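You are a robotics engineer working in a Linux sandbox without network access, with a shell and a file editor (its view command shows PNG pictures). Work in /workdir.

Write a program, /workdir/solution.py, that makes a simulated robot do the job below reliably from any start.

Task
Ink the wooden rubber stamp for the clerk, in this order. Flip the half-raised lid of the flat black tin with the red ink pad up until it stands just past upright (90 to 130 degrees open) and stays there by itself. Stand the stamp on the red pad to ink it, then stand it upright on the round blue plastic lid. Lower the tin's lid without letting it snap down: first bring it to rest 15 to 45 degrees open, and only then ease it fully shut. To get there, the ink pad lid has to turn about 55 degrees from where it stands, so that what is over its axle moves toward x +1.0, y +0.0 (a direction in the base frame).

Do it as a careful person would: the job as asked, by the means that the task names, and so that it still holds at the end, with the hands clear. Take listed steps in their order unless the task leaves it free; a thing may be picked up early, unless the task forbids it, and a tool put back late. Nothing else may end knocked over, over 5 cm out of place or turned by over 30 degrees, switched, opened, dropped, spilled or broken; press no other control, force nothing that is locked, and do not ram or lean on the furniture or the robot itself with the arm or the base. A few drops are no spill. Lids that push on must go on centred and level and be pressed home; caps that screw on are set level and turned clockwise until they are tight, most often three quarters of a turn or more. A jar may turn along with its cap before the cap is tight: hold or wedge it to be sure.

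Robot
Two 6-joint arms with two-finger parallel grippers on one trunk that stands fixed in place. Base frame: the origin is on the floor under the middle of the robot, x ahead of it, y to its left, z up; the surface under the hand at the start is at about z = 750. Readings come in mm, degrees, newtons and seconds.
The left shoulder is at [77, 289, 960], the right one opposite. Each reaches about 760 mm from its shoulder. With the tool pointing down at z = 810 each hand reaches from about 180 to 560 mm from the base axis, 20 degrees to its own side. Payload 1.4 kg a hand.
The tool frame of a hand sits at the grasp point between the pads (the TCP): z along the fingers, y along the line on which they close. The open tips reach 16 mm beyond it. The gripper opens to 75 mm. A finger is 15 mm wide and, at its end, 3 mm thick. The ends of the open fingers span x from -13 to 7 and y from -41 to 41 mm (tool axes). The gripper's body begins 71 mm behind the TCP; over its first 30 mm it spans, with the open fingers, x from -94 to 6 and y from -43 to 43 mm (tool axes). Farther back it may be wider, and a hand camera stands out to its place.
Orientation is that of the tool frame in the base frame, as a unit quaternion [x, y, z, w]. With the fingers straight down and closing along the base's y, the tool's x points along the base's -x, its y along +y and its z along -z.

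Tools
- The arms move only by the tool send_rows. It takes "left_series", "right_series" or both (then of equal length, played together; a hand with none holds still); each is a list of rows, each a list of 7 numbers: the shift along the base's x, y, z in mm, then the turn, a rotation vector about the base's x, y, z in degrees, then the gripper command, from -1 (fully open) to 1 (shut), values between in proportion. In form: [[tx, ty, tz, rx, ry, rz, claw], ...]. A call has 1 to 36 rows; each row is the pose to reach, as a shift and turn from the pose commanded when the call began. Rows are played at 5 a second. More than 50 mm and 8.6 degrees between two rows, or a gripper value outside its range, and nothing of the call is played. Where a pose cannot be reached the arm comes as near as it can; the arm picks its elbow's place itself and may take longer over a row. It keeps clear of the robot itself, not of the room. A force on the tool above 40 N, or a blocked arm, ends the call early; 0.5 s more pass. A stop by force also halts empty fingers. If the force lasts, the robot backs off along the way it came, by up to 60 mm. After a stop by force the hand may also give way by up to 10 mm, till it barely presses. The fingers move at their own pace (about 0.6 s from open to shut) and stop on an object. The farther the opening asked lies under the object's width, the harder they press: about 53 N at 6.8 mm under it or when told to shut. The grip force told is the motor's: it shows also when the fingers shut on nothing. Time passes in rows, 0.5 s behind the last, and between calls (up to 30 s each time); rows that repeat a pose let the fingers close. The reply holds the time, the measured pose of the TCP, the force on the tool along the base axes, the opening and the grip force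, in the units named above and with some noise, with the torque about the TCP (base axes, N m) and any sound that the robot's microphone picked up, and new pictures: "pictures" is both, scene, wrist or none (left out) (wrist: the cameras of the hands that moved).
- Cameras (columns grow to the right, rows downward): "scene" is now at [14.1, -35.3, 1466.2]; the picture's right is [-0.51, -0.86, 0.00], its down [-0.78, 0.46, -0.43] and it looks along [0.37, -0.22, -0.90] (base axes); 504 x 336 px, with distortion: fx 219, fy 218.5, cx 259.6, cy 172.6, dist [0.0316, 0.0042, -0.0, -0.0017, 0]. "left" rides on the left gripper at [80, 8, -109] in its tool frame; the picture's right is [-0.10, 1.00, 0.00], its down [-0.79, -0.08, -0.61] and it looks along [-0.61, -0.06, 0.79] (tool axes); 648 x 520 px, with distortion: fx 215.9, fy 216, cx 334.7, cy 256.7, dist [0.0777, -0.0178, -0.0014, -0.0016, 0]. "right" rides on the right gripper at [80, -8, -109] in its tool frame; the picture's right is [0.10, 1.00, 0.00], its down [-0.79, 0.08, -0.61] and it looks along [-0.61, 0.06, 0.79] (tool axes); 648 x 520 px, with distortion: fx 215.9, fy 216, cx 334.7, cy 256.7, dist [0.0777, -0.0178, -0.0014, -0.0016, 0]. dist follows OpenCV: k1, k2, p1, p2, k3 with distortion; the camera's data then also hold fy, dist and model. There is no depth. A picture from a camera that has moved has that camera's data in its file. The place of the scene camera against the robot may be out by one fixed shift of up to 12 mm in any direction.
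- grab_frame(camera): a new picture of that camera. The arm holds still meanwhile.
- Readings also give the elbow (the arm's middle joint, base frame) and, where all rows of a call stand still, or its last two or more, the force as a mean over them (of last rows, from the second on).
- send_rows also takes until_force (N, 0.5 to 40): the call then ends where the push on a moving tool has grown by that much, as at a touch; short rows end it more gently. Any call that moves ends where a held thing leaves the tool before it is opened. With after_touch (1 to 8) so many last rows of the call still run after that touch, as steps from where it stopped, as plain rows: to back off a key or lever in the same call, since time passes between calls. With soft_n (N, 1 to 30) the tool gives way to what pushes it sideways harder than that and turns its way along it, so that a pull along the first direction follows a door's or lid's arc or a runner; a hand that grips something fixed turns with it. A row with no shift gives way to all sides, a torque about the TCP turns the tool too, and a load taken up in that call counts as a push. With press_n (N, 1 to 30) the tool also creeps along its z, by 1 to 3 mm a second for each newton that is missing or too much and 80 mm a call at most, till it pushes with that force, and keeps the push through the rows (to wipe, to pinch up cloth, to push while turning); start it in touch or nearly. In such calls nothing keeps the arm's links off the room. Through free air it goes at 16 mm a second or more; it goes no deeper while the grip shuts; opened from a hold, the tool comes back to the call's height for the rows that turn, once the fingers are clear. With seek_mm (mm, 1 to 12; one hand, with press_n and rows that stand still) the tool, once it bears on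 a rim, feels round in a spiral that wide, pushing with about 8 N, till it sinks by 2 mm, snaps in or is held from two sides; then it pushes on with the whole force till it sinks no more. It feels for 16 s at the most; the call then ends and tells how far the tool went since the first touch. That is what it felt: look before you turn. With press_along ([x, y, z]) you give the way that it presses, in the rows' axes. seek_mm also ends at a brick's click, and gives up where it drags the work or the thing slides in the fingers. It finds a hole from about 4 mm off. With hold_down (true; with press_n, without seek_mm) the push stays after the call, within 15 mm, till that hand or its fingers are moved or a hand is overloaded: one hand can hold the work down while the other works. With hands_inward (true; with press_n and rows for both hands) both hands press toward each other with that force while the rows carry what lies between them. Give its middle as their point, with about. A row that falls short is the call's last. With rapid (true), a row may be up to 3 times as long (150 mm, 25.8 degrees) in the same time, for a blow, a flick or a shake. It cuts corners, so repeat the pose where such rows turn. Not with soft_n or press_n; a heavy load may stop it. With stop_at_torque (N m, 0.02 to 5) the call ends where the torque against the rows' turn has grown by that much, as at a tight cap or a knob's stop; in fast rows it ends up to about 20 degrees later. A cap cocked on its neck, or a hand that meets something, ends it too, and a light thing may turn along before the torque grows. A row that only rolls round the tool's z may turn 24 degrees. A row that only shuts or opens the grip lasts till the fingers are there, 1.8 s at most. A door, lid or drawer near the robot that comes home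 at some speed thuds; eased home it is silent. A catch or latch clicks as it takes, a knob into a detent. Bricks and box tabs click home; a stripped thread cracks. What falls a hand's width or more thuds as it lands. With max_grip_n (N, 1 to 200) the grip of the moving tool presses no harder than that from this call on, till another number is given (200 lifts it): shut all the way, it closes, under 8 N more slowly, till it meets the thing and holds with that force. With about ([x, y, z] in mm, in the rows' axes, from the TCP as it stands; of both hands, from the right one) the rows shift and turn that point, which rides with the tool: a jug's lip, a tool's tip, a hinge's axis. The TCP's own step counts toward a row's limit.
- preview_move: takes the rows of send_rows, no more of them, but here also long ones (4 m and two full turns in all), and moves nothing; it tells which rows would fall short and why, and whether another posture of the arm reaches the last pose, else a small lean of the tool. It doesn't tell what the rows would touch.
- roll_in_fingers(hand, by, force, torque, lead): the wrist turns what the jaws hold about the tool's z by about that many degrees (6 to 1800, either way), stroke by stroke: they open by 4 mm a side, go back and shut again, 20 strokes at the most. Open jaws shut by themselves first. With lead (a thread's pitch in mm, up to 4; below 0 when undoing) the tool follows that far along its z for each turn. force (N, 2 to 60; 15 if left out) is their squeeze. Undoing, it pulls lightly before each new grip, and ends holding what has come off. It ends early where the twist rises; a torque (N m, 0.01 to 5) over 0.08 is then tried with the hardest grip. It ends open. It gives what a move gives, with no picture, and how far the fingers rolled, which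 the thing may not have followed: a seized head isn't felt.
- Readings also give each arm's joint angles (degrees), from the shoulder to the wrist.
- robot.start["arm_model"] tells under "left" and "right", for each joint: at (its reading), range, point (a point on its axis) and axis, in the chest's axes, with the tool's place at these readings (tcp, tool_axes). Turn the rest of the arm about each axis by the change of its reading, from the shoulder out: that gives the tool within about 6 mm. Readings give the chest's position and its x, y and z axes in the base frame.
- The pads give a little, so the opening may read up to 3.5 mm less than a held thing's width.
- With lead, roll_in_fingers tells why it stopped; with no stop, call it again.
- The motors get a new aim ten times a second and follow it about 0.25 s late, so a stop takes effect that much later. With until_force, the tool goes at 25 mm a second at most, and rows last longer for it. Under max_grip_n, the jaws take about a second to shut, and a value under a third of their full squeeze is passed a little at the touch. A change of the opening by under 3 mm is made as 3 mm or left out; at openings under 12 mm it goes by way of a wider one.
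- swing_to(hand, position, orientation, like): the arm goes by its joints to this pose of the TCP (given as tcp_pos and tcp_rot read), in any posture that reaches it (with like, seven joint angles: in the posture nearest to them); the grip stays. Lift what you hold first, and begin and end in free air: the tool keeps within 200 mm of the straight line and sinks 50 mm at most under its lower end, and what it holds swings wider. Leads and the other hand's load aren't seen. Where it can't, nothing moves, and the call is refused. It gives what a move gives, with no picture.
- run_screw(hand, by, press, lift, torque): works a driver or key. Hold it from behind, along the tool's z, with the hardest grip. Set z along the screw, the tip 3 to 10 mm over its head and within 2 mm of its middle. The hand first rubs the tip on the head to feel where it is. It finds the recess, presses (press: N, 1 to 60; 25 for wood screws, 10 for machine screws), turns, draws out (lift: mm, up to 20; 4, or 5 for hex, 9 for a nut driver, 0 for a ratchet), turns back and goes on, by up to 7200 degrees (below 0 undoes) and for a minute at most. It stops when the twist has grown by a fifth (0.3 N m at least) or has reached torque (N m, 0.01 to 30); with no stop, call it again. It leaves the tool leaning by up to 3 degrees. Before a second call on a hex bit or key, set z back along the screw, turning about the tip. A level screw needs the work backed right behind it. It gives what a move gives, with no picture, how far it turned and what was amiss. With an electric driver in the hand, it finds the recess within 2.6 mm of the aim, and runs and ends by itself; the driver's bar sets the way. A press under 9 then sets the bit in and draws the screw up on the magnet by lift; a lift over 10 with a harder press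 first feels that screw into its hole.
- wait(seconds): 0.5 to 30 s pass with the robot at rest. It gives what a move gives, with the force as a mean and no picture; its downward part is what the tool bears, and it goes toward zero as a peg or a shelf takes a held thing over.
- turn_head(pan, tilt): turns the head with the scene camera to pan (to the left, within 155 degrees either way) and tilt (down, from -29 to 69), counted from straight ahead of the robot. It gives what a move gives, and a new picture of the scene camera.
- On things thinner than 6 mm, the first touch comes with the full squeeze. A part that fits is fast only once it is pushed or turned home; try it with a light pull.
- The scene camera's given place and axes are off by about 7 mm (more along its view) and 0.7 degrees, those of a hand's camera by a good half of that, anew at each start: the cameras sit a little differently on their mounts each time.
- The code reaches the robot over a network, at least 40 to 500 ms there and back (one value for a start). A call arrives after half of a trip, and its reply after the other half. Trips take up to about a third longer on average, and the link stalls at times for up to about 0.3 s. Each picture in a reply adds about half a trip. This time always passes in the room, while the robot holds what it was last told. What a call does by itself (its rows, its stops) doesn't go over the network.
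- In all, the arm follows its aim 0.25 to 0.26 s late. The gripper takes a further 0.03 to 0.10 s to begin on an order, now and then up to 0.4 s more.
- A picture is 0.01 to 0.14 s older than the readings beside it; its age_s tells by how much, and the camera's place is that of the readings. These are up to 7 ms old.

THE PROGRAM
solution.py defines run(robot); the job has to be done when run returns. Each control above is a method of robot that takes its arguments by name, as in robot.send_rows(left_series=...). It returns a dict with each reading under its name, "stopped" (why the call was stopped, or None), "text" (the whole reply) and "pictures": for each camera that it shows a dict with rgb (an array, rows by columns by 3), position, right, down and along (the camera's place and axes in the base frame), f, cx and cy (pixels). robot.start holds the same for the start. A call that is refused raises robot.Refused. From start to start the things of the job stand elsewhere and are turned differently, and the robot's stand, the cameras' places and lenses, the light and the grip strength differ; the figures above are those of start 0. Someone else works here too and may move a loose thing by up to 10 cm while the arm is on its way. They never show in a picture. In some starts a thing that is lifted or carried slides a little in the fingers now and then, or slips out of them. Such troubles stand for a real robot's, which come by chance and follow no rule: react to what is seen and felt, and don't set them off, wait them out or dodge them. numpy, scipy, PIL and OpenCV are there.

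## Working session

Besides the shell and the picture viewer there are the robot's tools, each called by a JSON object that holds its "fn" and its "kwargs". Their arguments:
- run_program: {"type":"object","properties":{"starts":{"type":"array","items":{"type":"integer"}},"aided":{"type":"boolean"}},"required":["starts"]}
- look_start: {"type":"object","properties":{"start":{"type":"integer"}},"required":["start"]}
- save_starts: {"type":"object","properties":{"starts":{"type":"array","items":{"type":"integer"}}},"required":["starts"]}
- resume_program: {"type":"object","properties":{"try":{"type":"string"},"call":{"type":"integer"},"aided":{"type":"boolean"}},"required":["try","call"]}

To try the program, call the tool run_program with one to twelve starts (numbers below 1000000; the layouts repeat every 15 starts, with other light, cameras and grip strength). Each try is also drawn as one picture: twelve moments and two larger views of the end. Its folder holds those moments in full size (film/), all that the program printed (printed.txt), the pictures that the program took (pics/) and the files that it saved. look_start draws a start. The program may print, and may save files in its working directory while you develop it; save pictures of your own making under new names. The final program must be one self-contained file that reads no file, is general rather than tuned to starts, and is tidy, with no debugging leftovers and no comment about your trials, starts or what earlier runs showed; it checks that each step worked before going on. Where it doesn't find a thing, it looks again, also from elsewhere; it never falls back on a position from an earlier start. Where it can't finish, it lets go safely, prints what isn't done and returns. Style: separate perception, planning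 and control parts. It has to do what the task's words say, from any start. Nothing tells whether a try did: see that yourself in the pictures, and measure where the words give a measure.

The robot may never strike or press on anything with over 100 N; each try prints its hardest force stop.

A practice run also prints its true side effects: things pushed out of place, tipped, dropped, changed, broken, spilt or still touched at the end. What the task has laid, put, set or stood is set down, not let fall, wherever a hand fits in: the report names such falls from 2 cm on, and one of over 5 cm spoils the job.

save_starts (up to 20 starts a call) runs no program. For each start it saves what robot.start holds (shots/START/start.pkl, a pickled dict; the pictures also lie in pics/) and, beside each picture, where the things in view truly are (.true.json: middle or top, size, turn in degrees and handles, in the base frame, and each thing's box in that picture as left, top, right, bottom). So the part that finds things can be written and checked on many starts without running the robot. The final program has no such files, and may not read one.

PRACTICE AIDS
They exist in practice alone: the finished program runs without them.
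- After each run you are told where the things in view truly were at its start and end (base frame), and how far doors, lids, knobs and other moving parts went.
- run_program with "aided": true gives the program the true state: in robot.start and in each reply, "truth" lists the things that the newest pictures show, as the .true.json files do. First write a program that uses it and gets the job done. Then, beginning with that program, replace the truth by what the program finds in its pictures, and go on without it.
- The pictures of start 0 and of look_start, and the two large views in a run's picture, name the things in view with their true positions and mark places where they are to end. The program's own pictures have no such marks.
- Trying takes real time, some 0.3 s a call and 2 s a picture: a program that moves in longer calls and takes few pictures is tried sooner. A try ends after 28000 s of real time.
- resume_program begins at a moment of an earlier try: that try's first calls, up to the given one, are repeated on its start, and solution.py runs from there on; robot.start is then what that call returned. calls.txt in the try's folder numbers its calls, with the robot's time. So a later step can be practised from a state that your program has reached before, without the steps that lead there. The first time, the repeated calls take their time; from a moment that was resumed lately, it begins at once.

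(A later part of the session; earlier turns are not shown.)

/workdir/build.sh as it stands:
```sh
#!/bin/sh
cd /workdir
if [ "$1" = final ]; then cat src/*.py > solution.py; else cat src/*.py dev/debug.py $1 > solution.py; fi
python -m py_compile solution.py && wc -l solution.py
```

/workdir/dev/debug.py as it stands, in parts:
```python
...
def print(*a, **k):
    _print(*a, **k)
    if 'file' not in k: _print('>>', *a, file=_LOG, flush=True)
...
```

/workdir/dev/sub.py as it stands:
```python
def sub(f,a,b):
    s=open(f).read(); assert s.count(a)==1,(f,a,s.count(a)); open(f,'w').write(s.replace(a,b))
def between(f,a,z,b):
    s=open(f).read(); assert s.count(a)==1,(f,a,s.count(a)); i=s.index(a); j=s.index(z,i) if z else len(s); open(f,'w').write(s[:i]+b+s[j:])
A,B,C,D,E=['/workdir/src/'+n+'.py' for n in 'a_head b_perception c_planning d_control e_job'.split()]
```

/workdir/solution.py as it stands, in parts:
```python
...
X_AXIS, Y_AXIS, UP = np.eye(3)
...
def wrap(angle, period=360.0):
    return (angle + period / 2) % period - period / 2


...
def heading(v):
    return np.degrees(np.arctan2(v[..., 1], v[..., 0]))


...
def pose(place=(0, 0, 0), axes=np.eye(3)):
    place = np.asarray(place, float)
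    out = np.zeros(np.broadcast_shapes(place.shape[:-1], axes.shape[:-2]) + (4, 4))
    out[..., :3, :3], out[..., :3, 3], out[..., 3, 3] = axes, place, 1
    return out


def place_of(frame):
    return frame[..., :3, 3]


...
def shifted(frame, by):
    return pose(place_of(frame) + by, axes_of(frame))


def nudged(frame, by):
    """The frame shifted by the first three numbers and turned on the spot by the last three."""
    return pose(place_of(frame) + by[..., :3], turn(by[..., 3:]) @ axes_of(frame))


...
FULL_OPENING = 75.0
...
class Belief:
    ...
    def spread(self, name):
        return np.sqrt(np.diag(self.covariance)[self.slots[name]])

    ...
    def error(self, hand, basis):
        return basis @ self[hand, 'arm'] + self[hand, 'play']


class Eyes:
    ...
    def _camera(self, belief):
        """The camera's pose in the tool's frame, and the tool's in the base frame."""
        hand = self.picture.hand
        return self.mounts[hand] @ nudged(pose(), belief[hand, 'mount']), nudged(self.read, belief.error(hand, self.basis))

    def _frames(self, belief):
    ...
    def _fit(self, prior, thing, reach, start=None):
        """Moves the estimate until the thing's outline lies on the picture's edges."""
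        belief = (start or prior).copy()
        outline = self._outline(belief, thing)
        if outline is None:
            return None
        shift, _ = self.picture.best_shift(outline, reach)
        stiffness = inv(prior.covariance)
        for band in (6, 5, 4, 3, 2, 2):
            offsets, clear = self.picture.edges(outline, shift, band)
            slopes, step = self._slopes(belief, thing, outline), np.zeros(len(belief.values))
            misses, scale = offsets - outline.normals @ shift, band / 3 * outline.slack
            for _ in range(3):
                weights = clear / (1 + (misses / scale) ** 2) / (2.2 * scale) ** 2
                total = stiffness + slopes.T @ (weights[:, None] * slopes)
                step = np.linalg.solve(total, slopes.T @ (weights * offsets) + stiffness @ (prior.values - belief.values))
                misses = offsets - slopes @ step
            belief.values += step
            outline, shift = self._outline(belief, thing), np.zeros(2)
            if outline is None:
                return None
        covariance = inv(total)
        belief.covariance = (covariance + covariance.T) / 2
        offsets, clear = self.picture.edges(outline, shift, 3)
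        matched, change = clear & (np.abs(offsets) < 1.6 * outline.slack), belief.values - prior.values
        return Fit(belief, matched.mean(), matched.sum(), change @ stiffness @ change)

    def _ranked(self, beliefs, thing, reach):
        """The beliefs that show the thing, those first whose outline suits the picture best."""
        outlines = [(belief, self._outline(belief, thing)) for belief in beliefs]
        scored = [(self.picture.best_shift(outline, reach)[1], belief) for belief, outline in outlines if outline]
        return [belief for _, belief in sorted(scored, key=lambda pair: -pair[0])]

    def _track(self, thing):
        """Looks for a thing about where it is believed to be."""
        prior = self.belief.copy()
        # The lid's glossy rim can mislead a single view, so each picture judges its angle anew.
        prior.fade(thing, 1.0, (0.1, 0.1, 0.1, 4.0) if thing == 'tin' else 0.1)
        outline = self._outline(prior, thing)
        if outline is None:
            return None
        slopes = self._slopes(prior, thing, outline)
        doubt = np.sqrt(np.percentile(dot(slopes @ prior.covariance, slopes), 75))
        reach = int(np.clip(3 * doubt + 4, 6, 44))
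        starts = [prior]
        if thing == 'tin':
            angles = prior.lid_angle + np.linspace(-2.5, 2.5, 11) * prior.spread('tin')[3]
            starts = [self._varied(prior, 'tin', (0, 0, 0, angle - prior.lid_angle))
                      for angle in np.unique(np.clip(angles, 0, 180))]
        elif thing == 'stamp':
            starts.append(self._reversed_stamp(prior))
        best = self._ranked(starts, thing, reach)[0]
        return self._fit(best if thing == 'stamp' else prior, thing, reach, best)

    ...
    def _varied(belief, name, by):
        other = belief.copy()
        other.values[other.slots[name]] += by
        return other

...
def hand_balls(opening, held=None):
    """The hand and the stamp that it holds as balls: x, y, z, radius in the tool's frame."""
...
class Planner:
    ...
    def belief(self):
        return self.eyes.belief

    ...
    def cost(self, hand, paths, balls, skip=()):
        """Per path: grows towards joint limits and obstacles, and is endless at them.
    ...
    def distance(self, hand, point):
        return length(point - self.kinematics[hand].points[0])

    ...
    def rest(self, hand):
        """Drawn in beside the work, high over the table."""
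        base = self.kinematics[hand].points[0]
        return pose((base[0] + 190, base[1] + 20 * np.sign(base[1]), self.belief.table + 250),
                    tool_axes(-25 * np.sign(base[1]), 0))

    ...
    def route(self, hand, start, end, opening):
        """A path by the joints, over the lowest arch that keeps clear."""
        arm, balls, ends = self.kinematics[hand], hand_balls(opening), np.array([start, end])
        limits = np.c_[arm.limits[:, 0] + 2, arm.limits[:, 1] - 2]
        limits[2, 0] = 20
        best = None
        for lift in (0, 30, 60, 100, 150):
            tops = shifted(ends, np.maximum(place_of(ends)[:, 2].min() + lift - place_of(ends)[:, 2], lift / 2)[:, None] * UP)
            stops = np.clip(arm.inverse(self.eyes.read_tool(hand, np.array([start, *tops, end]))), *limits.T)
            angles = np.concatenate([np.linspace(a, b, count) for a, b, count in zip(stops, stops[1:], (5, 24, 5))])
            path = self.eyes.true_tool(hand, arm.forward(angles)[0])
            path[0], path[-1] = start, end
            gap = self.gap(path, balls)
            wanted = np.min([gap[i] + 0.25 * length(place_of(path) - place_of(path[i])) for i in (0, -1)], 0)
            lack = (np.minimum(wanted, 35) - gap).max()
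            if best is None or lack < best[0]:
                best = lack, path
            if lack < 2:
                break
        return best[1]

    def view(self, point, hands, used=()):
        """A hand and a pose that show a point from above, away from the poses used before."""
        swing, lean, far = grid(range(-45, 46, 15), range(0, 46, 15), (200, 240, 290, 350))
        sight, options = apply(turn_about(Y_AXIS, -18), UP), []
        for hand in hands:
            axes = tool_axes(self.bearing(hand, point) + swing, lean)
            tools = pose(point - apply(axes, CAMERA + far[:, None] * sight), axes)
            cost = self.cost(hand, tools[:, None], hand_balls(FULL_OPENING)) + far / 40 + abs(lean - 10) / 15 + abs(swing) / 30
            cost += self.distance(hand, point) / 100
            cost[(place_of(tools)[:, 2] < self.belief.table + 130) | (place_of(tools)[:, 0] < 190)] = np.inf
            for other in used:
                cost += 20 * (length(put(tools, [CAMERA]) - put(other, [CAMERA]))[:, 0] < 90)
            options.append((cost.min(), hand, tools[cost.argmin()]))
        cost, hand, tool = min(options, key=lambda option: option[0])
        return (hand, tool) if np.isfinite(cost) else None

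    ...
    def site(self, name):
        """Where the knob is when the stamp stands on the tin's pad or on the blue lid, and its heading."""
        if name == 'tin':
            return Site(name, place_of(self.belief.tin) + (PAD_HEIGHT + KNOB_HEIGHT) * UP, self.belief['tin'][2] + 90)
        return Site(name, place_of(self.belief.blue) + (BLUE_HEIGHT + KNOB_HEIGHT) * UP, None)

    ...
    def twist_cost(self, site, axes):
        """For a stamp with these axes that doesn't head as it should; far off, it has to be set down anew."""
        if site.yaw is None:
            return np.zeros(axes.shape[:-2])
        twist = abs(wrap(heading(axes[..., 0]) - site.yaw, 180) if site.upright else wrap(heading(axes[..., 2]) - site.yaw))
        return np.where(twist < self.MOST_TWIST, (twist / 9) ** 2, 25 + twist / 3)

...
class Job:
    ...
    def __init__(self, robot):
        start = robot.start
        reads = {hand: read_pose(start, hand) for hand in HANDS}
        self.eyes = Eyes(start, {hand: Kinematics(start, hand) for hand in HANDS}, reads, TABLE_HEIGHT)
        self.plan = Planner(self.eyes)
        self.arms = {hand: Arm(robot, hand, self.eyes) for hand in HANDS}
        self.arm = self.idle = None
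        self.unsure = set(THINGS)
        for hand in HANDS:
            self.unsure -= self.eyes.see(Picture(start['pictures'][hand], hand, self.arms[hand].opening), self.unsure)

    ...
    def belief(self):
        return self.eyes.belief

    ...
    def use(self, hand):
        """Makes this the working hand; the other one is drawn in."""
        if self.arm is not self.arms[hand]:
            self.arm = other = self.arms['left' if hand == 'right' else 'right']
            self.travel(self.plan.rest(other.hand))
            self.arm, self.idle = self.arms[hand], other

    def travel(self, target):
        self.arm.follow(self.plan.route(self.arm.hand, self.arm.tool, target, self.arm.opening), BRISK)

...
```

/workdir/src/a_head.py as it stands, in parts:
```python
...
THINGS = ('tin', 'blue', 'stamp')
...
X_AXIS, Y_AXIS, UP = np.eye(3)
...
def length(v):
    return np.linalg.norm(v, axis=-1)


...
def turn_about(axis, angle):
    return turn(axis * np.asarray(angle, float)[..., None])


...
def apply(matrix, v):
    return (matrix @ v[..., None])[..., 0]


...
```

```bash
cd /workdir && cat > /tmp/fix.py <<'EOF'
exec(open('dev/sub.py').read())
sub(E, "        self.arm = self.idle = None\n", "        self.arm = self.idle = self.arms['left']\n")
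sub(E, """        if self.arm is not self.arms[hand]:
            self.arm = other = self.arms['left' if hand == 'right' else 'right']
            self.travel(self.plan.rest(other.hand))
            self.arm, self.idle = self.arms[hand], other
""", """        working, other = self.arms[hand], self.arms['left' if hand == 'right' else 'right']
        if (self.arm, self.idle) != (working, other):
            self.arm = self.idle = other
            self.travel(self.plan.rest(other.hand))
            self.arm = working
""")
sub(B, """            angles = prior.lid_angle + np.linspace(-2.5, 2.5, 11) * prior.spread('tin')[3]
            starts = [self._varied(prior, 'tin', (0, 0, 0, angle - prior.lid_angle))
                      for angle in np.unique(np.clip(angles, 0, 180))]
""", """            angles = prior.lid_angle + np.linspace(-2.5, 2.5, 11) * prior.spread('tin')[3]
            starts = [self._varied(prior, 'tin', (0, 0, 0, angle - prior.lid_angle))
                      for angle in np.unique(np.clip(angles, 0, 180))]
""")
sub(B, """        best = self._ranked(starts, thing, reach)[0]
""", """        best = next(iter(self._ranked(starts, thing, reach)), prior)
""")
sub(B, """        return self.mounts[hand] @ nudged(pose(), belief[hand, 'mount']), nudged(self.read, belief.error(hand, self.basis))
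""", """        mount = self.mounts[hand] @ nudged(pose(), belief[hand, 'mount'])
        return mount, nudged(self.read, belief.error(hand, self.basis))
""")
sub(B, """                step = np.linalg.solve(total, slopes.T @ (weights * offsets) + stiffness @ (prior.values - belief.values))
""", """                pull = slopes.T @ (weights * offsets) + stiffness @ (prior.values - belief.values)
                step = np.linalg.solve(total, pull)
""")
sub(C, """            tops = shifted(ends, np.maximum(place_of(ends)[:, 2].min() + lift - place_of(ends)[:, 2], lift / 2)[:, None] * UP)
""", """            tops = shifted(ends, np.maximum(heights.min() + lift - heights, lift / 2) * UP)
""")
sub(C, """        best = None
        for lift in (0, 30""", """        best, heights = None, place_of(ends)[:, 2:]
        for lift in (0, 30""")
sub(C, """            cost = self.cost(hand, tools[:, None], hand_balls(FULL_OPENING)) + far / 40 + abs(lean - 10) / 15 + abs(swing) / 30
            cost += self.distance(hand, point) / 100
""", """            cost = self.cost(hand, tools[:, None], hand_balls(FULL_OPENING)) + self.distance(hand, point) / 100
            cost += far / 40 + abs(lean - 10) / 15 + abs(swing) / 30
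""")
sub(C, """        twist = abs(wrap(heading(axes[..., 0]) - site.yaw, 180) if site.upright else wrap(heading(axes[..., 2]) - site.yaw))
""", """        axis, period = (0, 180) if site.upright else (2, 360)
        twist = abs(wrap(heading(axes[..., axis]) - site.yaw, period))
""")
EOF
python /tmp/fix.py && ./build.sh final && awk 'length>120{print FILENAME": "FNR": "length}' solution.py; cat > /tmp/unused.py <<'EOF'
import ast,re,collections
s=open('/workdir/solution.py').read()
t=ast.parse(s)
names=collections.Counter(re.findall(r'[A-Za-z_]\w*',s))
for n in ast.walk(t):
    if isinstance(n,(ast.FunctionDef,ast.ClassDef)) and names[n.name]<2: print('unused def',n.name)
    if isinstance(n,ast.Name) and isinstance(n.ctx,ast.Store) and names[n.id]<2: print('unused name',n.id)
    if isinstance(n,ast.Attribute) and isinstance(n.ctx,ast.Store) and names[n.attr]<2: print('unused attr',n.attr)
    if isinstance(n,ast.FunctionDef):
        loads={m.id for m in ast.walk(n) if isinstance(m,ast.Name) and isinstance(m.ctx,ast.Load)}
        for m in ast.walk(n):
            if isinstance(m,ast.Name) and isinstance(m.ctx,ast.Store) and m.id not in loads and m.id!='_': print(n.name,'local unused',m.id)
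        for a in n.args.args:
            if a.arg not in loads and a.arg!='self': print(n.name,'arg unused',a.arg)
EOF
python /tmp/unused.py; cat dev/debug.py; cat dev/sab.py; cat /tmp/k.py; cat dev/tr.sh; grep -n '^$' -A2 solution.py | grep -c . ; python - <<'EOF'
import re
s=open('/workdir/solution.py').read()
print([s[:m.start()].count('\n') for m in re.finditer(r'\n\n\n\n',s)])
print([s[max(0,m.start()-30):m.end()+10] for m in re.finditer(r'\n+# =====+\n# \w',s)])
EOF
```

```text
1582 solution.py
unused def __getitem__


# ---------------- development logging ----------------
import pickle as _pickle, time as _time, traceback as _tb, sys as _sys
np.set_printoptions(precision=1, suppress=True, linewidth=200)
_LOG = open('trace.txt', 'w'); _CALLS = []; _N = [0]
def _p(*a):
    print(*a, file=_LOG, flush=True)
_print = print
def print(*a, **k):
    _print(*a, **k)
    if 'file' not in k: _print('>>', *a, file=_LOG, flush=True)
class _Spy:
    def __init__(s, robot): s._r = robot; s.start = robot.start; s.Refused = robot.Refused; s.truth = None; s.last = robot.start
    def __getattr__(s, name):
        f = getattr(s._r, name)
        def call(**kw):
            if _N[0] > 450: raise RuntimeError('call cap')
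            r = f(**kw); _N[0] += 1
            _CALLS.append((name, kw, r))
            if 'left_tcp_pos' in r: s.last = r
            if r.get('truth'): s.truth = {t['name']: t for t in r['truth']}
            odd = [l for l in r['text'].split('\n') if not l.startswith(('time_s', 'left', 'right', 'chest', 'head'))]
            if name != 'grab_frame' and odd: _p('   !!', _N[0], name, odd)
            return r
        return call
def _wrap(cls, name, after):
    f = getattr(cls, name)
    def g(self, *a, **k):
        t0 = _time.process_time()
        out = f(self, *a, **k); after(self, a, out, _time.process_time() - t0); return out
    setattr(cls, name, g)
def _bl(axes):
    z = axes[:, 2]; return f'b{heading(axes[:, 1]) - 90:.0f} l{np.degrees(np.arccos(-z[2])):.0f}'
def _arm(tag):
    def after(s, a, out, dt):
        r = s.robot.last; tgt = None
        if tag == 'follow': tgt = np.asarray(a[0])[-1]
        if tag == 'settle': tgt = a[0]
        _p(f'[{_N[0]}] {r["time_s"]:.0f}s', s.hand, tag, place_of(s.tool), _bl(axes_of(s.tool)), '' if tgt is None else f'miss {difference(tgt, s.tool)[:3]}',
           'fr', (s.friction * 100).astype(int)[1:4], 'sag', (s.sag * 100).astype(int)[1:4], 'Fz', r[s.hand + '_ft_force'][2], 'w', s.opening)
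    return after
for _n in ('follow', 'touch_down', 'grip', 'roll'): _wrap(Arm, _n, _arm(_n))
_FITS = []; _SPY = []
_wrap(Eyes, '_take', lambda s, a, out, dt: _FITS.append('-' if a[0] is None else f'{a[0].share:.2f}/{a[0].count}/{a[0].surprise:.0f}' + ('' if out else 'X')))
_SEES = []
def _see(s, a, out, dt):
    b = s.belief; st = b.stamp; T = _SPY[0].truth if _SPY else None
    _SEES.append((_N[0], s.picture.hand, s.picture.opening, b.copy()))
    w = s.true_tool(s.picture.hand, s.read) @ st if b.holder == s.picture.hand else st
    _p(f'[{_N[0]}] SEE {s.picture.hand} {dt:.1f}s', sorted(out), _FITS, 'tab', round(b.table, 1), 'tin', b['tin'], f'+-{b.spread("tin")[3]:.1f}', 'blue', b['blue'], 'stamp', b.holder, place_of(w),
       f'yaw {heading(w[:3, 0]):.0f} tilt {np.degrees(np.arccos(min(1, w[2, 2]))):.1f}', place_of(st) if b.holder else '')
    _FITS.clear()
    if T: _p('        TRUE', {k[:9]: (v.get('now') if 'lid' in k and 'ink' in k else (v['centre'], v.get('yaw'), v.get('tilt'))) for k, v in T.items() if k in ('ink pad', 'ink pad lid', 'tub lid', 'rubber stamp')})
_wrap(Eyes, 'see', _see)
_wrap(Planner, 'push', lambda s, a, out, dt: _p(f'PUSH {dt:.1f}s', a, out.hand, _bl(out.axes)))
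_wrap(Planner, 'grasp', lambda s, a, out, dt: _p(f'GRASP {dt:.1f}s', out.hand, _bl(out.axes), out.opening))
_wrap(Planner, 'delivery', lambda s, a, out, dt: _p(f'DELIVERY {dt:.1f}s', out and (out.site.name, out.opening, _bl(axes_of(out.path[-1])))))
def _peek(tag):
    def f(s, a, out, dt):
        job = _JOB[0]
        if _SPY[0].truth: job.arm.picture(); _p('PEEK', tag, out if out is not None else '', _SPY[0].truth.get('ink pad lid', {}).get('now'))
    return f
_JOB = []
_wrap(Job, '__init__', lambda s, a, out, dt: _JOB.append(s))
_wrap(Planner, 'easing', _peek('before')); _wrap(Arm, 'roll', _peek('after'))
def run(robot):
    spy = _Spy(robot); _SPY.append(spy)
    try:
        Job(spy).run()
    except Exception:
        print(_tb.format_exc())
    finally:
        _pickle.dump((robot.start, _CALLS, [(n, h, o, b.__dict__) for n, h, o, b in _SEES]), open('log.pkl', 'wb'))

_deliver = Job.deliver; _DONE = []
def _faulty(self, delivery):
    rng = np.random.default_rng(int(abs(sum(_SPY[0].start['left_ft_force'])) * 100 + sum(_SPY[0].start['right_tcp_pos']) * 10))
    kind, goal, share = rng.choice(_KINDS), rng.choice(['tin', 'blue']), rng.uniform(0.15, 0.8)
    if _DONE or delivery.site.name != goal: return _deliver(self, delivery)
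    _DONE.append(1); path = delivery.path; far = np.r_[0, np.cumsum(length(np.diff(place_of(path), axis=0)))]
    self.arm.follow(path[:np.searchsorted(far, share * far[-1]) + 1], CAREFUL)
    if kind == 'topple':
        t = self.arm.tool; ax = axes_of(t @ self.belief.stamp)[:, 0]
        opts = np.array([nudged(t, np.r_[0, 0, 0, s * ax]) for s in (42, -42)])
        cost = self.plan.cost(self.arm.hand, opts[:, None], hand_balls(30))
        if np.isfinite(cost.min()): self.arm.follow([opts[cost.argmin()]], CAREFUL)
    self.arm.grip(45); self.arm.pause(0.5); self.arm.follow([shifted(self.arm.tool, 15 * UP)], CAREFUL); self.arm.grip(0)
    raise Trouble(f'INJECTED {kind} on the way to {goal} at {share:.2f}')
Job.deliver = _faulty
_KINDS=['topple','drop']
#!/bin/sh
sed -e "s/'ink pad l'/lid/; s/'rubber st'/st/; s/'ink pad'/tin/; s/'tub lid'/blue/; s/\.0\([],)]\)/\1/g; s/  */ /g; s/'//g" runs/$1/trace.txt | cut -c1-215
815
[1290]
[' done the way it was tried."""\n\n\n# ======================================================================================\n# Geometry\n# ', 'GE, turn_about(Y_AXIS, angle))\n\n\n# ======================================================================================\n# Perception\n', 'w in yaws for side in (1, -1)]\n# ======================================================================================\n# Planning\n# ', 'cost.min()\n        return None\n\n\n# ======================================================================================\n# Control\n# =', ' stopped: {reply[\'stopped\']}")\n\n\n\n# ======================================================================================\n# The job\n# =']
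```

```bash
cd /workdir && python - <<'EOF'
for f in ['a_head','b_perception','c_planning','d_control']:
    p=f'src/{f}.py'; s=open(p).read().rstrip('\n')+'\n\n\n'; open(p,'w').write(s)
p='src/e_job.py'; s=open(p).read().strip('\n')+'\n'; open(p,'w').write(s)
EOF
cat > dev/sab2.py <<'EOF'

_DONE = []; _CNT = {}
def _corrupt(name):
    f = getattr(Planner, name)
    def g(self, *a):
        st = _SPY[0].start
        seed = int(abs(sum(st['left_ft_force'])) * 100 + sum(st['right_tcp_pos']) * 10)
        rng = np.random.default_rng(seed)
        kind, nth, thing = _KINDS[rng.integers(len(_KINDS))]
        _CNT[name] = _CNT.get(name, 0) + 1
        if not _DONE and kind == name and _CNT[name] == nth:
            _DONE.append(1); b = self.belief
            for _ in range(200):
                d = apply(turn_about(UP, rng.uniform(0, 360)), X_AXIS) * rng.uniform(40, 100)
                p = place_of(getattr(b, thing)) + d
                rad = {'tin': 70, 'blue': 58, 'stamp': 35}
                if not (300 < p[0] < 560 and abs(p[1]) < 330): continue
                if all(length((p - place_of(getattr(b, o)))[:2]) > rad[thing] + rad[o] for o in THINGS if o != thing and not (o == 'stamp' and b.holder)): break
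            b.values[b.slots[thing][:2]] += d[:2]
            print('INJECTED', kind, nth, thing, d)
            if name == 'delivery': a = (*a[:3], self.site(a[3].name))
        return f(self, *a)
    setattr(Planner, name, g)
for _n in ('grasp', 'delivery', 'push'): _corrupt(_n)
_KINDS = [('grasp', 1, 'stamp'), ('grasp', 1, 'stamp'), ('delivery', 1, 'tin'), ('delivery', 2, 'blue'), ('delivery', 2, 'blue'), ('push', 2, 'tin'), ('push', 3, 'tin')]
EOF
./build.sh dev/sab2.py
```

```text
1682 solution.py
```

{"fn": "run_program", "kwargs": {"starts": [36,37,38,39,40,41,42,43], "aided": true}}

```text
start 36: the program ran to its end; ended at 236 s after 104 calls; force stops 0; side effects: none; picture: runs/020_start36/film.png
truly, at the start (base frame, mm): ink pad lid middle [491.0, 100.0, 796.0], turned to 54.9 degrees (shut 0.0, open 180.0); rubber stamp middle [586.0, -43.0, 789.0], turned -138.0 degrees; ink pad middle [470.0, 100.0, 757.0], turned -90.0 degrees; tub lid middle [400.0, -100.0, 755.0], turned -90.0 degrees; stiff large envelope middle [572.0, 350.0, 820.0], turned -82.0 degrees; stiff large envelope middle [574.0, 350.0, 821.0], turned -82.0 degrees; stiff large envelope middle [573.0, 355.0, 824.0], turned -82.0 degrees; large envelope middle [573.0, 357.0, 826.0], its own corners [[405.0, 434.0, 826.0], [439.0, 228.0, 826.0], [741.0, 279.0, 826.0], [706.0, 485.0, 826.0]], 100% lying open; stiff large envelope middle [571.0, 356.0, 823.0], turned -82.0 degrees; stiff large envelope middle [570.0, 354.0, 819.0], turned -82.0 degrees; stiff large envelope middle [571.0, 352.0, 817.0], turned -82.0 degrees; stiff large envelope middle [571.0, 352.0, 816.0], turned -82.0 degrees; large envelope middle [579.0, 355.0, 827.0], its own corners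 [[411.0, 433.0, 829.0], [446.0, 227.0, 827.0], [747.0, 277.0, 829.0], [713.0, 483.0, 826.0]], 100% lying open; stiff large envelope middle [571.0, 356.0, 815.0], turned -82.0 degrees; stiff large envelope middle [571.0, 356.0, 813.0], turned -82.0 degrees; stiff large envelope middle [567.0, 363.0, 809.0], turned -82.0 degrees
truly, at the end (base frame, mm): ink pad lid middle [471.0, 100.0, 769.0], turned to -0.0 degrees (shut 0.0, open 180.0); rubber stamp middle [399.0, -101.0, 800.0], turned -124.0 degrees; ink pad middle [471.0, 100.0, 757.0], turned -90.0 degrees; tub lid middle [400.0, -100.0, 755.0], turned -90.0 degrees; large envelope middle [573.0, 357.0, 826.0], its own corners [[405.0, 434.0, 826.0], [439.0, 228.0, 826.0], [741.0, 279.0, 826.0], [706.0, 485.0, 826.0]], 100% lying open; stiff large envelope middle [571.0, 356.0, 823.0], turned -82.0 degrees; stiff large envelope middle [573.0, 355.0, 824.0], turned -82.0 degrees; stiff large envelope middle [570.0, 354.0, 819.0], turned -82.0 degrees; stiff large envelope middle [572.0, 350.0, 820.0], turned -82.0 degrees; stiff large envelope middle [574.0, 350.0, 821.0], turned -82.0 degrees; stiff large envelope middle [571.0, 352.0, 817.0], turned -82.0 degrees; stiff large envelope middle [571.0, 352.0, 816.0], turned -82.0 degrees; stiff large envelope middle [571.0, 356.0, 815.0], turned -82.0 degrees; stiff large envelope middle [567.0, 363.0, 809.0], turned -82.0 degrees; stiff large envelope middle [566.0, 364.0, 808.0], turned -82.0 degrees; stiff large envelope middle [571.0, 356.0, 813.0], turned -82.0 degrees
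truly, parts that move: ink pad lid turns from 0 (shut) to 180 (open) degrees: 54.9 at the start, -0 to 104.1 on the way, -0 at the end; desk drawer slides from 0 (shut) to 320 (open) mm: 21 at the start, 21 to 21 on the way, 21 at the end
INJECTED grasp 1 stamp [-97.5  14.7   0. ]
Trouble: the stamp has been moved
Done.

start 37: the program ran to its end; ended at 212 s after 106 calls; force stops 0; side effects: none; picture: runs/020_start37/film.png
truly, at the start (base frame, mm): ink pad lid middle [491.0, 50.0, 796.0], turned to 54.9 degrees (shut 0.0, open 180.0); rubber stamp middle [599.0, -131.0, 789.0], turned 155.0 degrees; ink pad middle [470.0, 50.0, 757.0], turned -90.0 degrees; tub lid middle [400.0, -150.0, 755.0], turned -90.0 degrees; stiff large envelope middle [572.0, 301.0, 820.0], turned -82.0 degrees; stiff large envelope middle [574.0, 300.0, 821.0], turned -82.0 degrees; stiff large envelope middle [573.0, 305.0, 824.0], turned -82.0 degrees; stiff large envelope middle [570.0, 304.0, 819.0], turned -82.0 degrees; stiff large envelope middle [571.0, 306.0, 823.0], turned -82.0 degrees; large envelope middle [573.0, 307.0, 826.0], its own corners [[404.0, 384.0, 826.0], [439.0, 178.0, 826.0], [741.0, 229.0, 826.0], [706.0, 435.0, 826.0]], 100% lying open; stiff large envelope middle [571.0, 302.0, 817.0], turned -82.0 degrees; stiff large envelope middle [571.0, 302.0, 816.0], turned -82.0 degrees; stiff large envelope middle [571.0, 307.0, 815.0], turned -82.0 degrees; stiff large envelope middle [571.0, 306.0, 813.0], turned -82.0 degrees; large envelope middle [579.0, 305.0, 827.0], its own corners [[411.0, 383.0, 829.0], [446.0, 177.0, 827.0], [747.0, 227.0, 829.0], [713.0, 433.0, 826.0]], 100% lying open; stiff large envelope middle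 [567.0, 313.0, 809.0], turned -82.0 degrees
truly, at the end (base frame, mm): ink pad lid middle [470.0, 50.0, 769.0], turned to -0.0 degrees (shut 0.0, open 180.0); rubber stamp middle [399.0, -152.0, 800.0], turned 84.0 degrees; ink pad middle [470.0, 50.0, 757.0], turned -90.0 degrees; tub lid middle [400.0, -150.0, 755.0], turned -90.0 degrees; large envelope middle [573.0, 307.0, 826.0], its own corners [[404.0, 384.0, 826.0], [439.0, 178.0, 826.0], [741.0, 229.0, 826.0], [706.0, 435.0, 826.0]], 100% lying open; stiff large envelope middle [571.0, 306.0, 823.0], turned -82.0 degrees; stiff large envelope middle [573.0, 305.0, 824.0], turned -82.0 degrees; stiff large envelope middle [570.0, 304.0, 819.0], turned -82.0 degrees; stiff large envelope middle [572.0, 301.0, 820.0], turned -82.0 degrees; stiff large envelope middle [567.0, 313.0, 809.0], turned -82.0 degrees; stiff large envelope middle [566.0, 314.0, 808.0], turned -82.0 degrees; stiff large envelope middle [574.0, 300.0, 821.0], turned -82.0 degrees; stiff large envelope middle [571.0, 302.0, 817.0], turned -82.0 degrees; stiff large envelope middle [568.0, 314.0, 811.0], turned -82.0 degrees; stiff large envelope middle [571.0, 302.0, 816.0], turned -82.0 degrees; stiff large envelope middle [571.0, 307.0, 815.0], turned -82.0 degrees
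truly, parts that move: ink pad lid turns from 0 (shut) to 180 (open) degrees: 54.9 at the start, -0 to 105.6 on the way, -0 at the end; desk drawer slides from 0 (shut) to 320 (open) mm: 21 at the start, 21 to 21 on the way, 21 at the end
INJECTED delivery 1 tin [-15.5 -65.    0. ]
Done.

start 38: the program ran to its end; ended at 183 s after 92 calls; force stops 0; side effects: none; picture: runs/020_start38/film.png
truly, at the start (base frame, mm): ink pad lid middle [441.0, 100.0, 796.0], turned to 54.9 degrees (shut 0.0, open 180.0); rubber stamp middle [522.0, -55.0, 789.0], turned 35.0 degrees; ink pad middle [420.0, 100.0, 757.0], turned -90.0 degrees; tub lid middle [350.0, -100.0, 755.0], turned -90.0 degrees; stiff large envelope middle [522.0, 350.0, 820.0], turned -82.0 degrees; stiff large envelope middle [524.0, 350.0, 821.0], turned -82.0 degrees; stiff large envelope middle [523.0, 355.0, 824.0], turned -82.0 degrees; large envelope middle [523.0, 357.0, 826.0], its own corners [[355.0, 434.0, 826.0], [389.0, 228.0, 826.0], [691.0, 279.0, 826.0], [656.0, 485.0, 826.0]], 100% lying open; stiff large envelope middle [521.0, 356.0, 823.0], turned -82.0 degrees; stiff large envelope middle [520.0, 354.0, 819.0], turned -82.0 degrees; stiff large envelope middle [521.0, 352.0, 817.0], turned -82.0 degrees; stiff large envelope middle [521.0, 352.0, 816.0], turned -82.0 degrees; large envelope middle [529.0, 355.0, 827.0], its own corners [[361.0, 433.0, 829.0], [396.0, 227.0, 827.0], [697.0, 277.0, 829.0], [663.0, 483.0, 826.0]], 100% lying open; stiff large envelope middle [521.0, 356.0, 815.0], turned -82.0 degrees; stiff large envelope middle [521.0, 356.0, 813.0], turned -82.0 degrees; stiff large envelope middle [517.0, 363.0, 809.0], turned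 -82.0 degrees
truly, at the end (base frame, mm): ink pad lid middle [413.0, 148.0, 769.0], turned to -0.0 degrees (shut 0.0, open 180.0); rubber stamp middle [349.0, -99.0, 800.0], turned 88.0 degrees; ink pad middle [413.0, 148.0, 757.0], turned -63.0 degrees; tub lid middle [350.0, -100.0, 755.0], turned -90.0 degrees; large envelope middle [523.0, 357.0, 826.0], its own corners [[355.0, 434.0, 826.0], [389.0, 228.0, 826.0], [691.0, 279.0, 826.0], [656.0, 485.0, 826.0]], 100% lying open; stiff large envelope middle [521.0, 356.0, 823.0], turned -82.0 degrees; stiff large envelope middle [523.0, 355.0, 824.0], turned -82.0 degrees; stiff large envelope middle [520.0, 354.0, 819.0], turned -82.0 degrees; stiff large envelope middle [522.0, 350.0, 820.0], turned -82.0 degrees; stiff large envelope middle [524.0, 350.0, 821.0], turned -82.0 degrees; stiff large envelope middle [521.0, 352.0, 817.0], turned -82.0 degrees; stiff large envelope middle [521.0, 352.0, 816.0], turned -82.0 degrees; stiff large envelope middle [521.0, 356.0, 815.0], turned -82.0 degrees; stiff large envelope middle [517.0, 363.0, 809.0], turned -82.0 degrees; large envelope middle [529.0, 355.0, 827.0], its own corners [[361.0, 433.0, 829.0], [396.0, 227.0, 827.0], [697.0, 277.0, 829.0], [663.0, 483.0, 826.0]], 100% lying open; stiff large envelope middle [521.0, 356.0, 813.0], turned -82.0 degrees
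truly, parts that move: ink pad lid turns from 0 (shut) to 180 (open) degrees: 54.9 at the start, -0 to 108.7 on the way, -0 at the end; desk drawer slides from 0 (shut) to 320 (open) mm: 21 at the start, 21 to 21 on the way, 21 at the end
INJECTED delivery 1 tin [ 62.7 -10.1   0. ]
Done.

start 39: the program ran to its end; ended at 194 s after 97 calls; force stops 0; side effects: ink pad was pushed out of place; picture: runs/020_start39/film.png
truly, at the start (base frame, mm): ink pad lid middle [491.0, 150.0, 796.0], turned to 54.9 degrees (shut 0.0, open 180.0); rubber stamp middle [562.0, 66.0, 789.0], turned -101.0 degrees; ink pad middle [470.0, 150.0, 757.0], turned -90.0 degrees; tub lid middle [400.0, -50.0, 755.0], turned -90.0 degrees; stiff large envelope middle [572.0, 400.0, 820.0], turned -82.0 degrees; large envelope middle [573.0, 407.0, 826.0], its own corners [[405.0, 484.0, 826.0], [439.0, 278.0, 826.0], [741.0, 329.0, 826.0], [706.0, 535.0, 826.0]], 100% lying open; stiff large envelope middle [573.0, 405.0, 824.0], turned -82.0 degrees; stiff large envelope middle [574.0, 400.0, 821.0], turned -82.0 degrees; stiff large envelope middle [571.0, 406.0, 823.0], turned -82.0 degrees; stiff large envelope middle [570.0, 404.0, 819.0], turned -82.0 degrees; stiff large envelope middle [571.0, 402.0, 817.0], turned -82.0 degrees; stiff large envelope middle [571.0, 402.0, 816.0], turned -82.0 degrees; large envelope middle [579.0, 405.0, 827.0], its own corners [[411.0, 483.0, 829.0], [446.0, 277.0, 827.0], [747.0, 327.0, 829.0], [713.0, 533.0, 826.0]], 100% lying open; stiff large envelope middle [571.0, 406.0, 815.0], turned -82.0 degrees; stiff large envelope middle [571.0, 406.0, 813.0], turned -82.0 degrees; stiff large envelope middle [567.0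, 413.0, 809.0], turned -82.0 degrees
truly, at the end (base frame, mm): ink pad lid middle [465.0, 206.0, 769.0], turned to -0.0 degrees (shut 0.0, open 180.0); rubber stamp middle [398.0, -50.0, 800.0], turned -102.0 degrees; ink pad middle [465.0, 206.0, 757.0], turned -54.0 degrees; tub lid middle [400.0, -50.0, 755.0], turned -90.0 degrees; stiff large envelope middle [570.0, 409.0, 823.0], turned -83.0 degrees; large envelope middle [572.0, 410.0, 826.0], its own corners [[405.0, 491.0, 826.0], [435.0, 284.0, 826.0], [738.0, 329.0, 826.0], [708.0, 536.0, 826.0]], 100% lying open; stiff large envelope middle [572.0, 408.0, 824.0], turned -83.0 degrees; stiff large envelope middle [569.0, 406.0, 819.0], turned -82.0 degrees; stiff large envelope middle [571.0, 404.0, 820.0], turned -83.0 degrees; stiff large envelope middle [572.0, 404.0, 821.0], turned -83.0 degrees; stiff large envelope middle [571.0, 404.0, 817.0], turned -83.0 degrees; stiff large envelope middle [570.0, 404.0, 816.0], turned -83.0 degrees; stiff large envelope middle [571.0, 407.0, 815.0], turned -82.0 degrees; stiff large envelope middle [571.0, 406.0, 813.0], turned -82.0 degrees; stiff large envelope middle [567.0, 413.0, 809.0], turned -82.0 degrees; large envelope middle [578.0, 408.0, 827.0], its own corners [[412.0, 489.0, 829.0], [442.0, 283.0, 827.0], [745.0, 327.0, 829.0], [715.0, 534.0, 826.0]], 100% lying open
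truly, parts that move: ink pad lid turns from 0 (shut) to 180 (open) degrees: 54.9 at the start, -0 to 106.6 on the way, -0 at the end; desk drawer slides from 0 (shut) to 320 (open) mm: 21 at the start, 21 to 21 on the way, 21 at the end
INJECTED delivery 1 tin [53.1 10.6  0. ]
Done.

start 40: the program ran to its end; ended at 195 s after 98 calls; force stops 0; side effects: none; picture: runs/020_start40/film.png
truly, at the start (base frame, mm): ink pad lid middle [441.0, 100.0, 796.0], turned to 54.9 degrees (shut 0.0, open 180.0); rubber stamp middle [553.0, -89.0, 789.0], turned -113.0 degrees; ink pad middle [420.0, 100.0, 757.0], turned -90.0 degrees; tub lid middle [350.0, -100.0, 755.0], turned -90.0 degrees; stiff large envelope middle [522.0, 350.0, 820.0], turned -82.0 degrees; stiff large envelope middle [524.0, 350.0, 821.0], turned -82.0 degrees; stiff large envelope middle [523.0, 355.0, 824.0], turned -82.0 degrees; stiff large envelope middle [520.0, 354.0, 819.0], turned -82.0 degrees; stiff large envelope middle [521.0, 356.0, 823.0], turned -82.0 degrees; large envelope middle [523.0, 357.0, 826.0], its own corners [[355.0, 434.0, 826.0], [389.0, 228.0, 826.0], [691.0, 279.0, 826.0], [656.0, 485.0, 826.0]], 100% lying open; stiff large envelope middle [521.0, 352.0, 817.0], turned -82.0 degrees; stiff large envelope middle [521.0, 352.0, 816.0], turned -82.0 degrees; large envelope middle [529.0, 355.0, 827.0], its own corners [[361.0, 433.0, 829.0], [396.0, 227.0, 827.0], [697.0, 277.0, 829.0], [663.0, 483.0, 826.0]], 100% lying open; stiff large envelope middle [521.0, 356.0, 815.0], turned -82.0 degrees; stiff large envelope middle [521.0, 356.0, 813.0], turned -82.0 degrees; stiff large envelope middle [517.0, 363.0, 809.0], turned -82.0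 degrees
truly, at the end (base frame, mm): ink pad lid middle [421.0, 100.0, 769.0], turned to -0.0 degrees (shut 0.0, open 180.0); rubber stamp middle [348.0, -99.0, 800.0], turned -118.0 degrees; ink pad middle [421.0, 100.0, 757.0], turned -90.0 degrees; tub lid middle [350.0, -100.0, 755.0], turned -90.0 degrees; large envelope middle [523.0, 357.0, 826.0], its own corners [[355.0, 434.0, 826.0], [389.0, 228.0, 826.0], [691.0, 279.0, 826.0], [656.0, 485.0, 826.0]], 100% lying open; stiff large envelope middle [521.0, 356.0, 823.0], turned -82.0 degrees; stiff large envelope middle [523.0, 355.0, 824.0], turned -82.0 degrees; stiff large envelope middle [520.0, 354.0, 819.0], turned -82.0 degrees; stiff large envelope middle [522.0, 350.0, 820.0], turned -82.0 degrees; stiff large envelope middle [524.0, 350.0, 821.0], turned -82.0 degrees; stiff large envelope middle [521.0, 352.0, 817.0], turned -82.0 degrees; stiff large envelope middle [521.0, 352.0, 816.0], turned -82.0 degrees; stiff large envelope middle [521.0, 356.0, 815.0], turned -82.0 degrees; large envelope middle [529.0, 355.0, 827.0], its own corners [[361.0, 433.0, 829.0], [396.0, 227.0, 827.0], [697.0, 277.0, 829.0], [663.0, 483.0, 826.0]], 100% lying open; stiff large envelope middle [517.0, 363.0, 809.0], turned -82.0 degrees; stiff large envelope middle [521.0, 356.0, 813.0], turned -82.0 degrees
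truly, parts that move: ink pad lid turns from 0 (shut) to 180 (open) degrees: 54.9 at the start, -0 to 107.2 on the way, -0 at the end; desk drawer slides from 0 (shut) to 320 (open) mm: 21 at the start, 21 to 21 on the way, 21 at the end
INJECTED grasp 1 stamp [-68.2  42.2   0. ]
Trouble: the stamp has been moved
Done.

start 41: the program ran to its end; ended at 244 s after 106 calls; force stops 0; side effects: none; picture: runs/020_start41/film.png
truly, at the start (base frame, mm): ink pad lid middle [541.0, 50.0, 796.0], turned to 54.9 degrees (shut 0.0, open 180.0); rubber stamp middle [643.0, -62.0, 789.0], turned -43.0 degrees; ink pad middle [520.0, 50.0, 757.0], turned -90.0 degrees; tub lid middle [450.0, -150.0, 755.0], turned -90.0 degrees; stiff large envelope middle [622.0, 300.0, 820.0], turned -82.0 degrees; stiff large envelope middle [620.0, 304.0, 819.0], turned -82.0 degrees; stiff large envelope middle [624.0, 300.0, 821.0], turned -82.0 degrees; stiff large envelope middle [621.0, 302.0, 817.0], turned -82.0 degrees; stiff large envelope middle [621.0, 306.0, 823.0], turned -82.0 degrees; stiff large envelope middle [623.0, 305.0, 824.0], turned -82.0 degrees; stiff large envelope middle [621.0, 302.0, 816.0], turned -82.0 degrees; large envelope middle [623.0, 307.0, 826.0], its own corners [[455.0, 384.0, 826.0], [489.0, 178.0, 826.0], [791.0, 229.0, 826.0], [756.0, 435.0, 826.0]], 100% lying open; stiff large envelope middle [621.0, 306.0, 815.0], turned -82.0 degrees; stiff large envelope middle [621.0, 306.0, 813.0], turned -82.0 degrees; stiff large envelope middle [617.0, 313.0, 809.0], turned -82.0 degrees; stiff large envelope middle [614.0, 310.0, 797.0], turned -84.0 degrees
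truly, at the end (base frame, mm): ink pad lid middle [520.0, 50.0, 769.0], turned to -0.0 degrees (shut 0.0, open 180.0); rubber stamp middle [451.0, -151.0, 800.0], turned -108.0 degrees; ink pad middle [520.0, 50.0, 757.0], turned -90.0 degrees; tub lid middle [450.0, -150.0, 755.0], turned -90.0 degrees; large envelope middle [623.0, 307.0, 826.0], its own corners [[455.0, 384.0, 826.0], [489.0, 178.0, 826.0], [791.0, 229.0, 826.0], [756.0, 435.0, 826.0]], 100% lying open; stiff large envelope middle [621.0, 306.0, 823.0], turned -82.0 degrees; stiff large envelope middle [623.0, 305.0, 824.0], turned -82.0 degrees; stiff large envelope middle [620.0, 304.0, 819.0], turned -82.0 degrees; stiff large envelope middle [617.0, 313.0, 809.0], turned -82.0 degrees; stiff large envelope middle [616.0, 314.0, 808.0], turned -82.0 degrees; stiff large envelope middle [622.0, 300.0, 820.0], turned -82.0 degrees; stiff large envelope middle [618.0, 314.0, 811.0], turned -82.0 degrees; stiff large envelope middle [621.0, 302.0, 817.0], turned -82.0 degrees; stiff large envelope middle [616.0, 314.0, 807.0], turned -82.0 degrees; stiff large envelope middle [624.0, 300.0, 821.0], turned -82.0 degrees; stiff large envelope middle [621.0, 302.0, 816.0], turned -82.0 degrees
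truly, parts that move: ink pad lid turns from 0 (shut) to 180 (open) degrees: 54.9 at the start, -0 to 107.6 on the way, -0 at the end; desk drawer slides from 0 (shut) to 320 (open) mm: 21 at the start, 21 to 21 on the way, 21 at the end
INJECTED grasp 1 stamp [-89.9 -43.1   0. ]
Trouble: the stamp has been moved
Done.

start 42: the program ran to its end; ended at 205 s after 107 calls; force stops 0; side effects: none; picture: runs/020_start42/film.png
truly, at the start (base frame, mm): ink pad lid middle [491.0, 50.0, 796.0], turned to 54.9 degrees (shut 0.0, open 180.0); rubber stamp middle [564.0, -101.0, 789.0], turned -119.0 degrees; ink pad middle [470.0, 50.0, 757.0], turned -90.0 degrees; tub lid middle [400.0, -150.0, 755.0], turned -90.0 degrees; stiff large envelope middle [572.0, 301.0, 820.0], turned -82.0 degrees; stiff large envelope middle [574.0, 300.0, 821.0], turned -82.0 degrees; stiff large envelope middle [573.0, 305.0, 824.0], turned -82.0 degrees; stiff large envelope middle [571.0, 306.0, 823.0], turned -82.0 degrees; large envelope middle [573.0, 307.0, 826.0], its own corners [[404.0, 384.0, 826.0], [439.0, 178.0, 826.0], [741.0, 229.0, 826.0], [706.0, 435.0, 826.0]], 100% lying open; stiff large envelope middle [570.0, 304.0, 819.0], turned -82.0 degrees; stiff large envelope middle [571.0, 302.0, 817.0], turned -82.0 degrees; stiff large envelope middle [571.0, 302.0, 816.0], turned -82.0 degrees; stiff large envelope middle [571.0, 307.0, 815.0], turned -82.0 degrees; large envelope middle [579.0, 305.0, 827.0], its own corners [[411.0, 383.0, 829.0], [446.0, 177.0, 827.0], [747.0, 227.0, 829.0], [713.0, 433.0, 826.0]], 100% lying open; stiff large envelope middle [571.0, 306.0, 813.0], turned -82.0 degrees; stiff large envelope middle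 [567.0, 313.0, 809.0], turned -82.0 degrees
truly, at the end (base frame, mm): ink pad lid middle [471.0, 50.0, 769.0], turned to -0.0 degrees (shut 0.0, open 180.0); rubber stamp middle [399.0, -150.0, 800.0], turned -112.0 degrees; ink pad middle [471.0, 50.0, 757.0], turned -90.0 degrees; tub lid middle [400.0, -150.0, 755.0], turned -90.0 degrees; large envelope middle [573.0, 307.0, 826.0], its own corners [[404.0, 384.0, 826.0], [439.0, 178.0, 826.0], [741.0, 229.0, 826.0], [706.0, 435.0, 826.0]], 100% lying open; stiff large envelope middle [571.0, 306.0, 823.0], turned -82.0 degrees; stiff large envelope middle [573.0, 305.0, 824.0], turned -82.0 degrees; stiff large envelope middle [570.0, 304.0, 819.0], turned -82.0 degrees; stiff large envelope middle [572.0, 301.0, 820.0], turned -82.0 degrees; stiff large envelope middle [567.0, 313.0, 809.0], turned -82.0 degrees; stiff large envelope middle [574.0, 300.0, 821.0], turned -82.0 degrees; stiff large envelope middle [571.0, 302.0, 817.0], turned -82.0 degrees; stiff large envelope middle [566.0, 314.0, 808.0], turned -82.0 degrees; stiff large envelope middle [571.0, 302.0, 816.0], turned -82.0 degrees; stiff large envelope middle [568.0, 314.0, 811.0], turned -82.0 degrees; stiff large envelope middle [571.0, 307.0, 815.0], turned -82.0 degrees
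truly, parts that move: ink pad lid turns from 0 (shut) to 180 (open) degrees: 54.9 at the start, -0 to 107.2 on the way, -0 at the end; desk drawer slides from 0 (shut) to 320 (open) mm: 21 at the start, 21 to 21 on the way, 21 at the end
INJECTED delivery 2 blue [ 12.2 -43.6   0. ]
Done.

start 43: the program ran to its end; ended at 258 s after 106 calls; force stops 0; side effects: none; picture: runs/020_start43/film.png
truly, at the start (base frame, mm): ink pad lid middle [491.0, 150.0, 796.0], turned to 54.9 degrees (shut 0.0, open 180.0); rubber stamp middle [610.0, 62.0, 789.0], turned -160.0 degrees; ink pad middle [470.0, 150.0, 757.0], turned -90.0 degrees; tub lid middle [400.0, -50.0, 755.0], turned -90.0 degrees; stiff large envelope middle [572.0, 401.0, 820.0], turned -82.0 degrees; stiff large envelope middle [574.0, 400.0, 821.0], turned -82.0 degrees; stiff large envelope middle [571.0, 406.0, 823.0], turned -82.0 degrees; stiff large envelope middle [573.0, 405.0, 824.0], turned -82.0 degrees; large envelope middle [573.0, 407.0, 826.0], its own corners [[404.0, 484.0, 826.0], [439.0, 278.0, 826.0], [741.0, 329.0, 826.0], [706.0, 535.0, 826.0]], 100% lying open; stiff large envelope middle [570.0, 404.0, 819.0], turned -82.0 degrees; stiff large envelope middle [571.0, 402.0, 817.0], turned -82.0 degrees; stiff large envelope middle [571.0, 402.0, 816.0], turned -82.0 degrees; stiff large envelope middle [571.0, 407.0, 815.0], turned -82.0 degrees; stiff large envelope middle [571.0, 406.0, 813.0], turned -82.0 degrees; large envelope middle [579.0, 405.0, 827.0], its own corners [[411.0, 483.0, 829.0], [446.0, 277.0, 827.0], [747.0, 327.0, 829.0], [713.0, 533.0, 826.0]], 100% lying open; stiff large envelope middle [567.0, 413.0, 809.0], turned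 -82.0 degrees
truly, at the end (base frame, mm): ink pad lid middle [471.0, 150.0, 769.0], turned to -0.0 degrees (shut 0.0, open 180.0); rubber stamp middle [398.0, -50.0, 800.0], turned -116.0 degrees; ink pad middle [471.0, 150.0, 757.0], turned -90.0 degrees; tub lid middle [400.0, -50.0, 755.0], turned -90.0 degrees; stiff large envelope middle [571.0, 406.0, 823.0], turned -82.0 degrees; large envelope middle [573.0, 407.0, 826.0], its own corners [[404.0, 484.0, 826.0], [439.0, 278.0, 826.0], [741.0, 329.0, 826.0], [706.0, 535.0, 826.0]], 100% lying open; stiff large envelope middle [573.0, 405.0, 824.0], turned -82.0 degrees; stiff large envelope middle [570.0, 404.0, 819.0], turned -82.0 degrees; stiff large envelope middle [572.0, 401.0, 820.0], turned -82.0 degrees; stiff large envelope middle [574.0, 400.0, 821.0], turned -82.0 degrees; stiff large envelope middle [571.0, 402.0, 817.0], turned -82.0 degrees; stiff large envelope middle [571.0, 402.0, 816.0], turned -82.0 degrees; stiff large envelope middle [571.0, 407.0, 815.0], turned -82.0 degrees; stiff large envelope middle [571.0, 406.0, 813.0], turned -82.0 degrees; stiff large envelope middle [567.0, 413.0, 809.0], turned -82.0 degrees; stiff large envelope middle [566.0, 414.0, 808.0], turned -82.0 degrees
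truly, parts that move: ink pad lid turns from 0 (shut) to 180 (open) degrees: 54.9 at the start, -0 to 104.5 on the way, -0 at the end; desk drawer slides from 0 (shut) to 320 (open) mm: 21 at the start, 21 to 21 on the way, 21 at the end
INJECTED push 3 tin [40.2 -6.3  0. ]
Trouble: the tin has been moved
Done.
```

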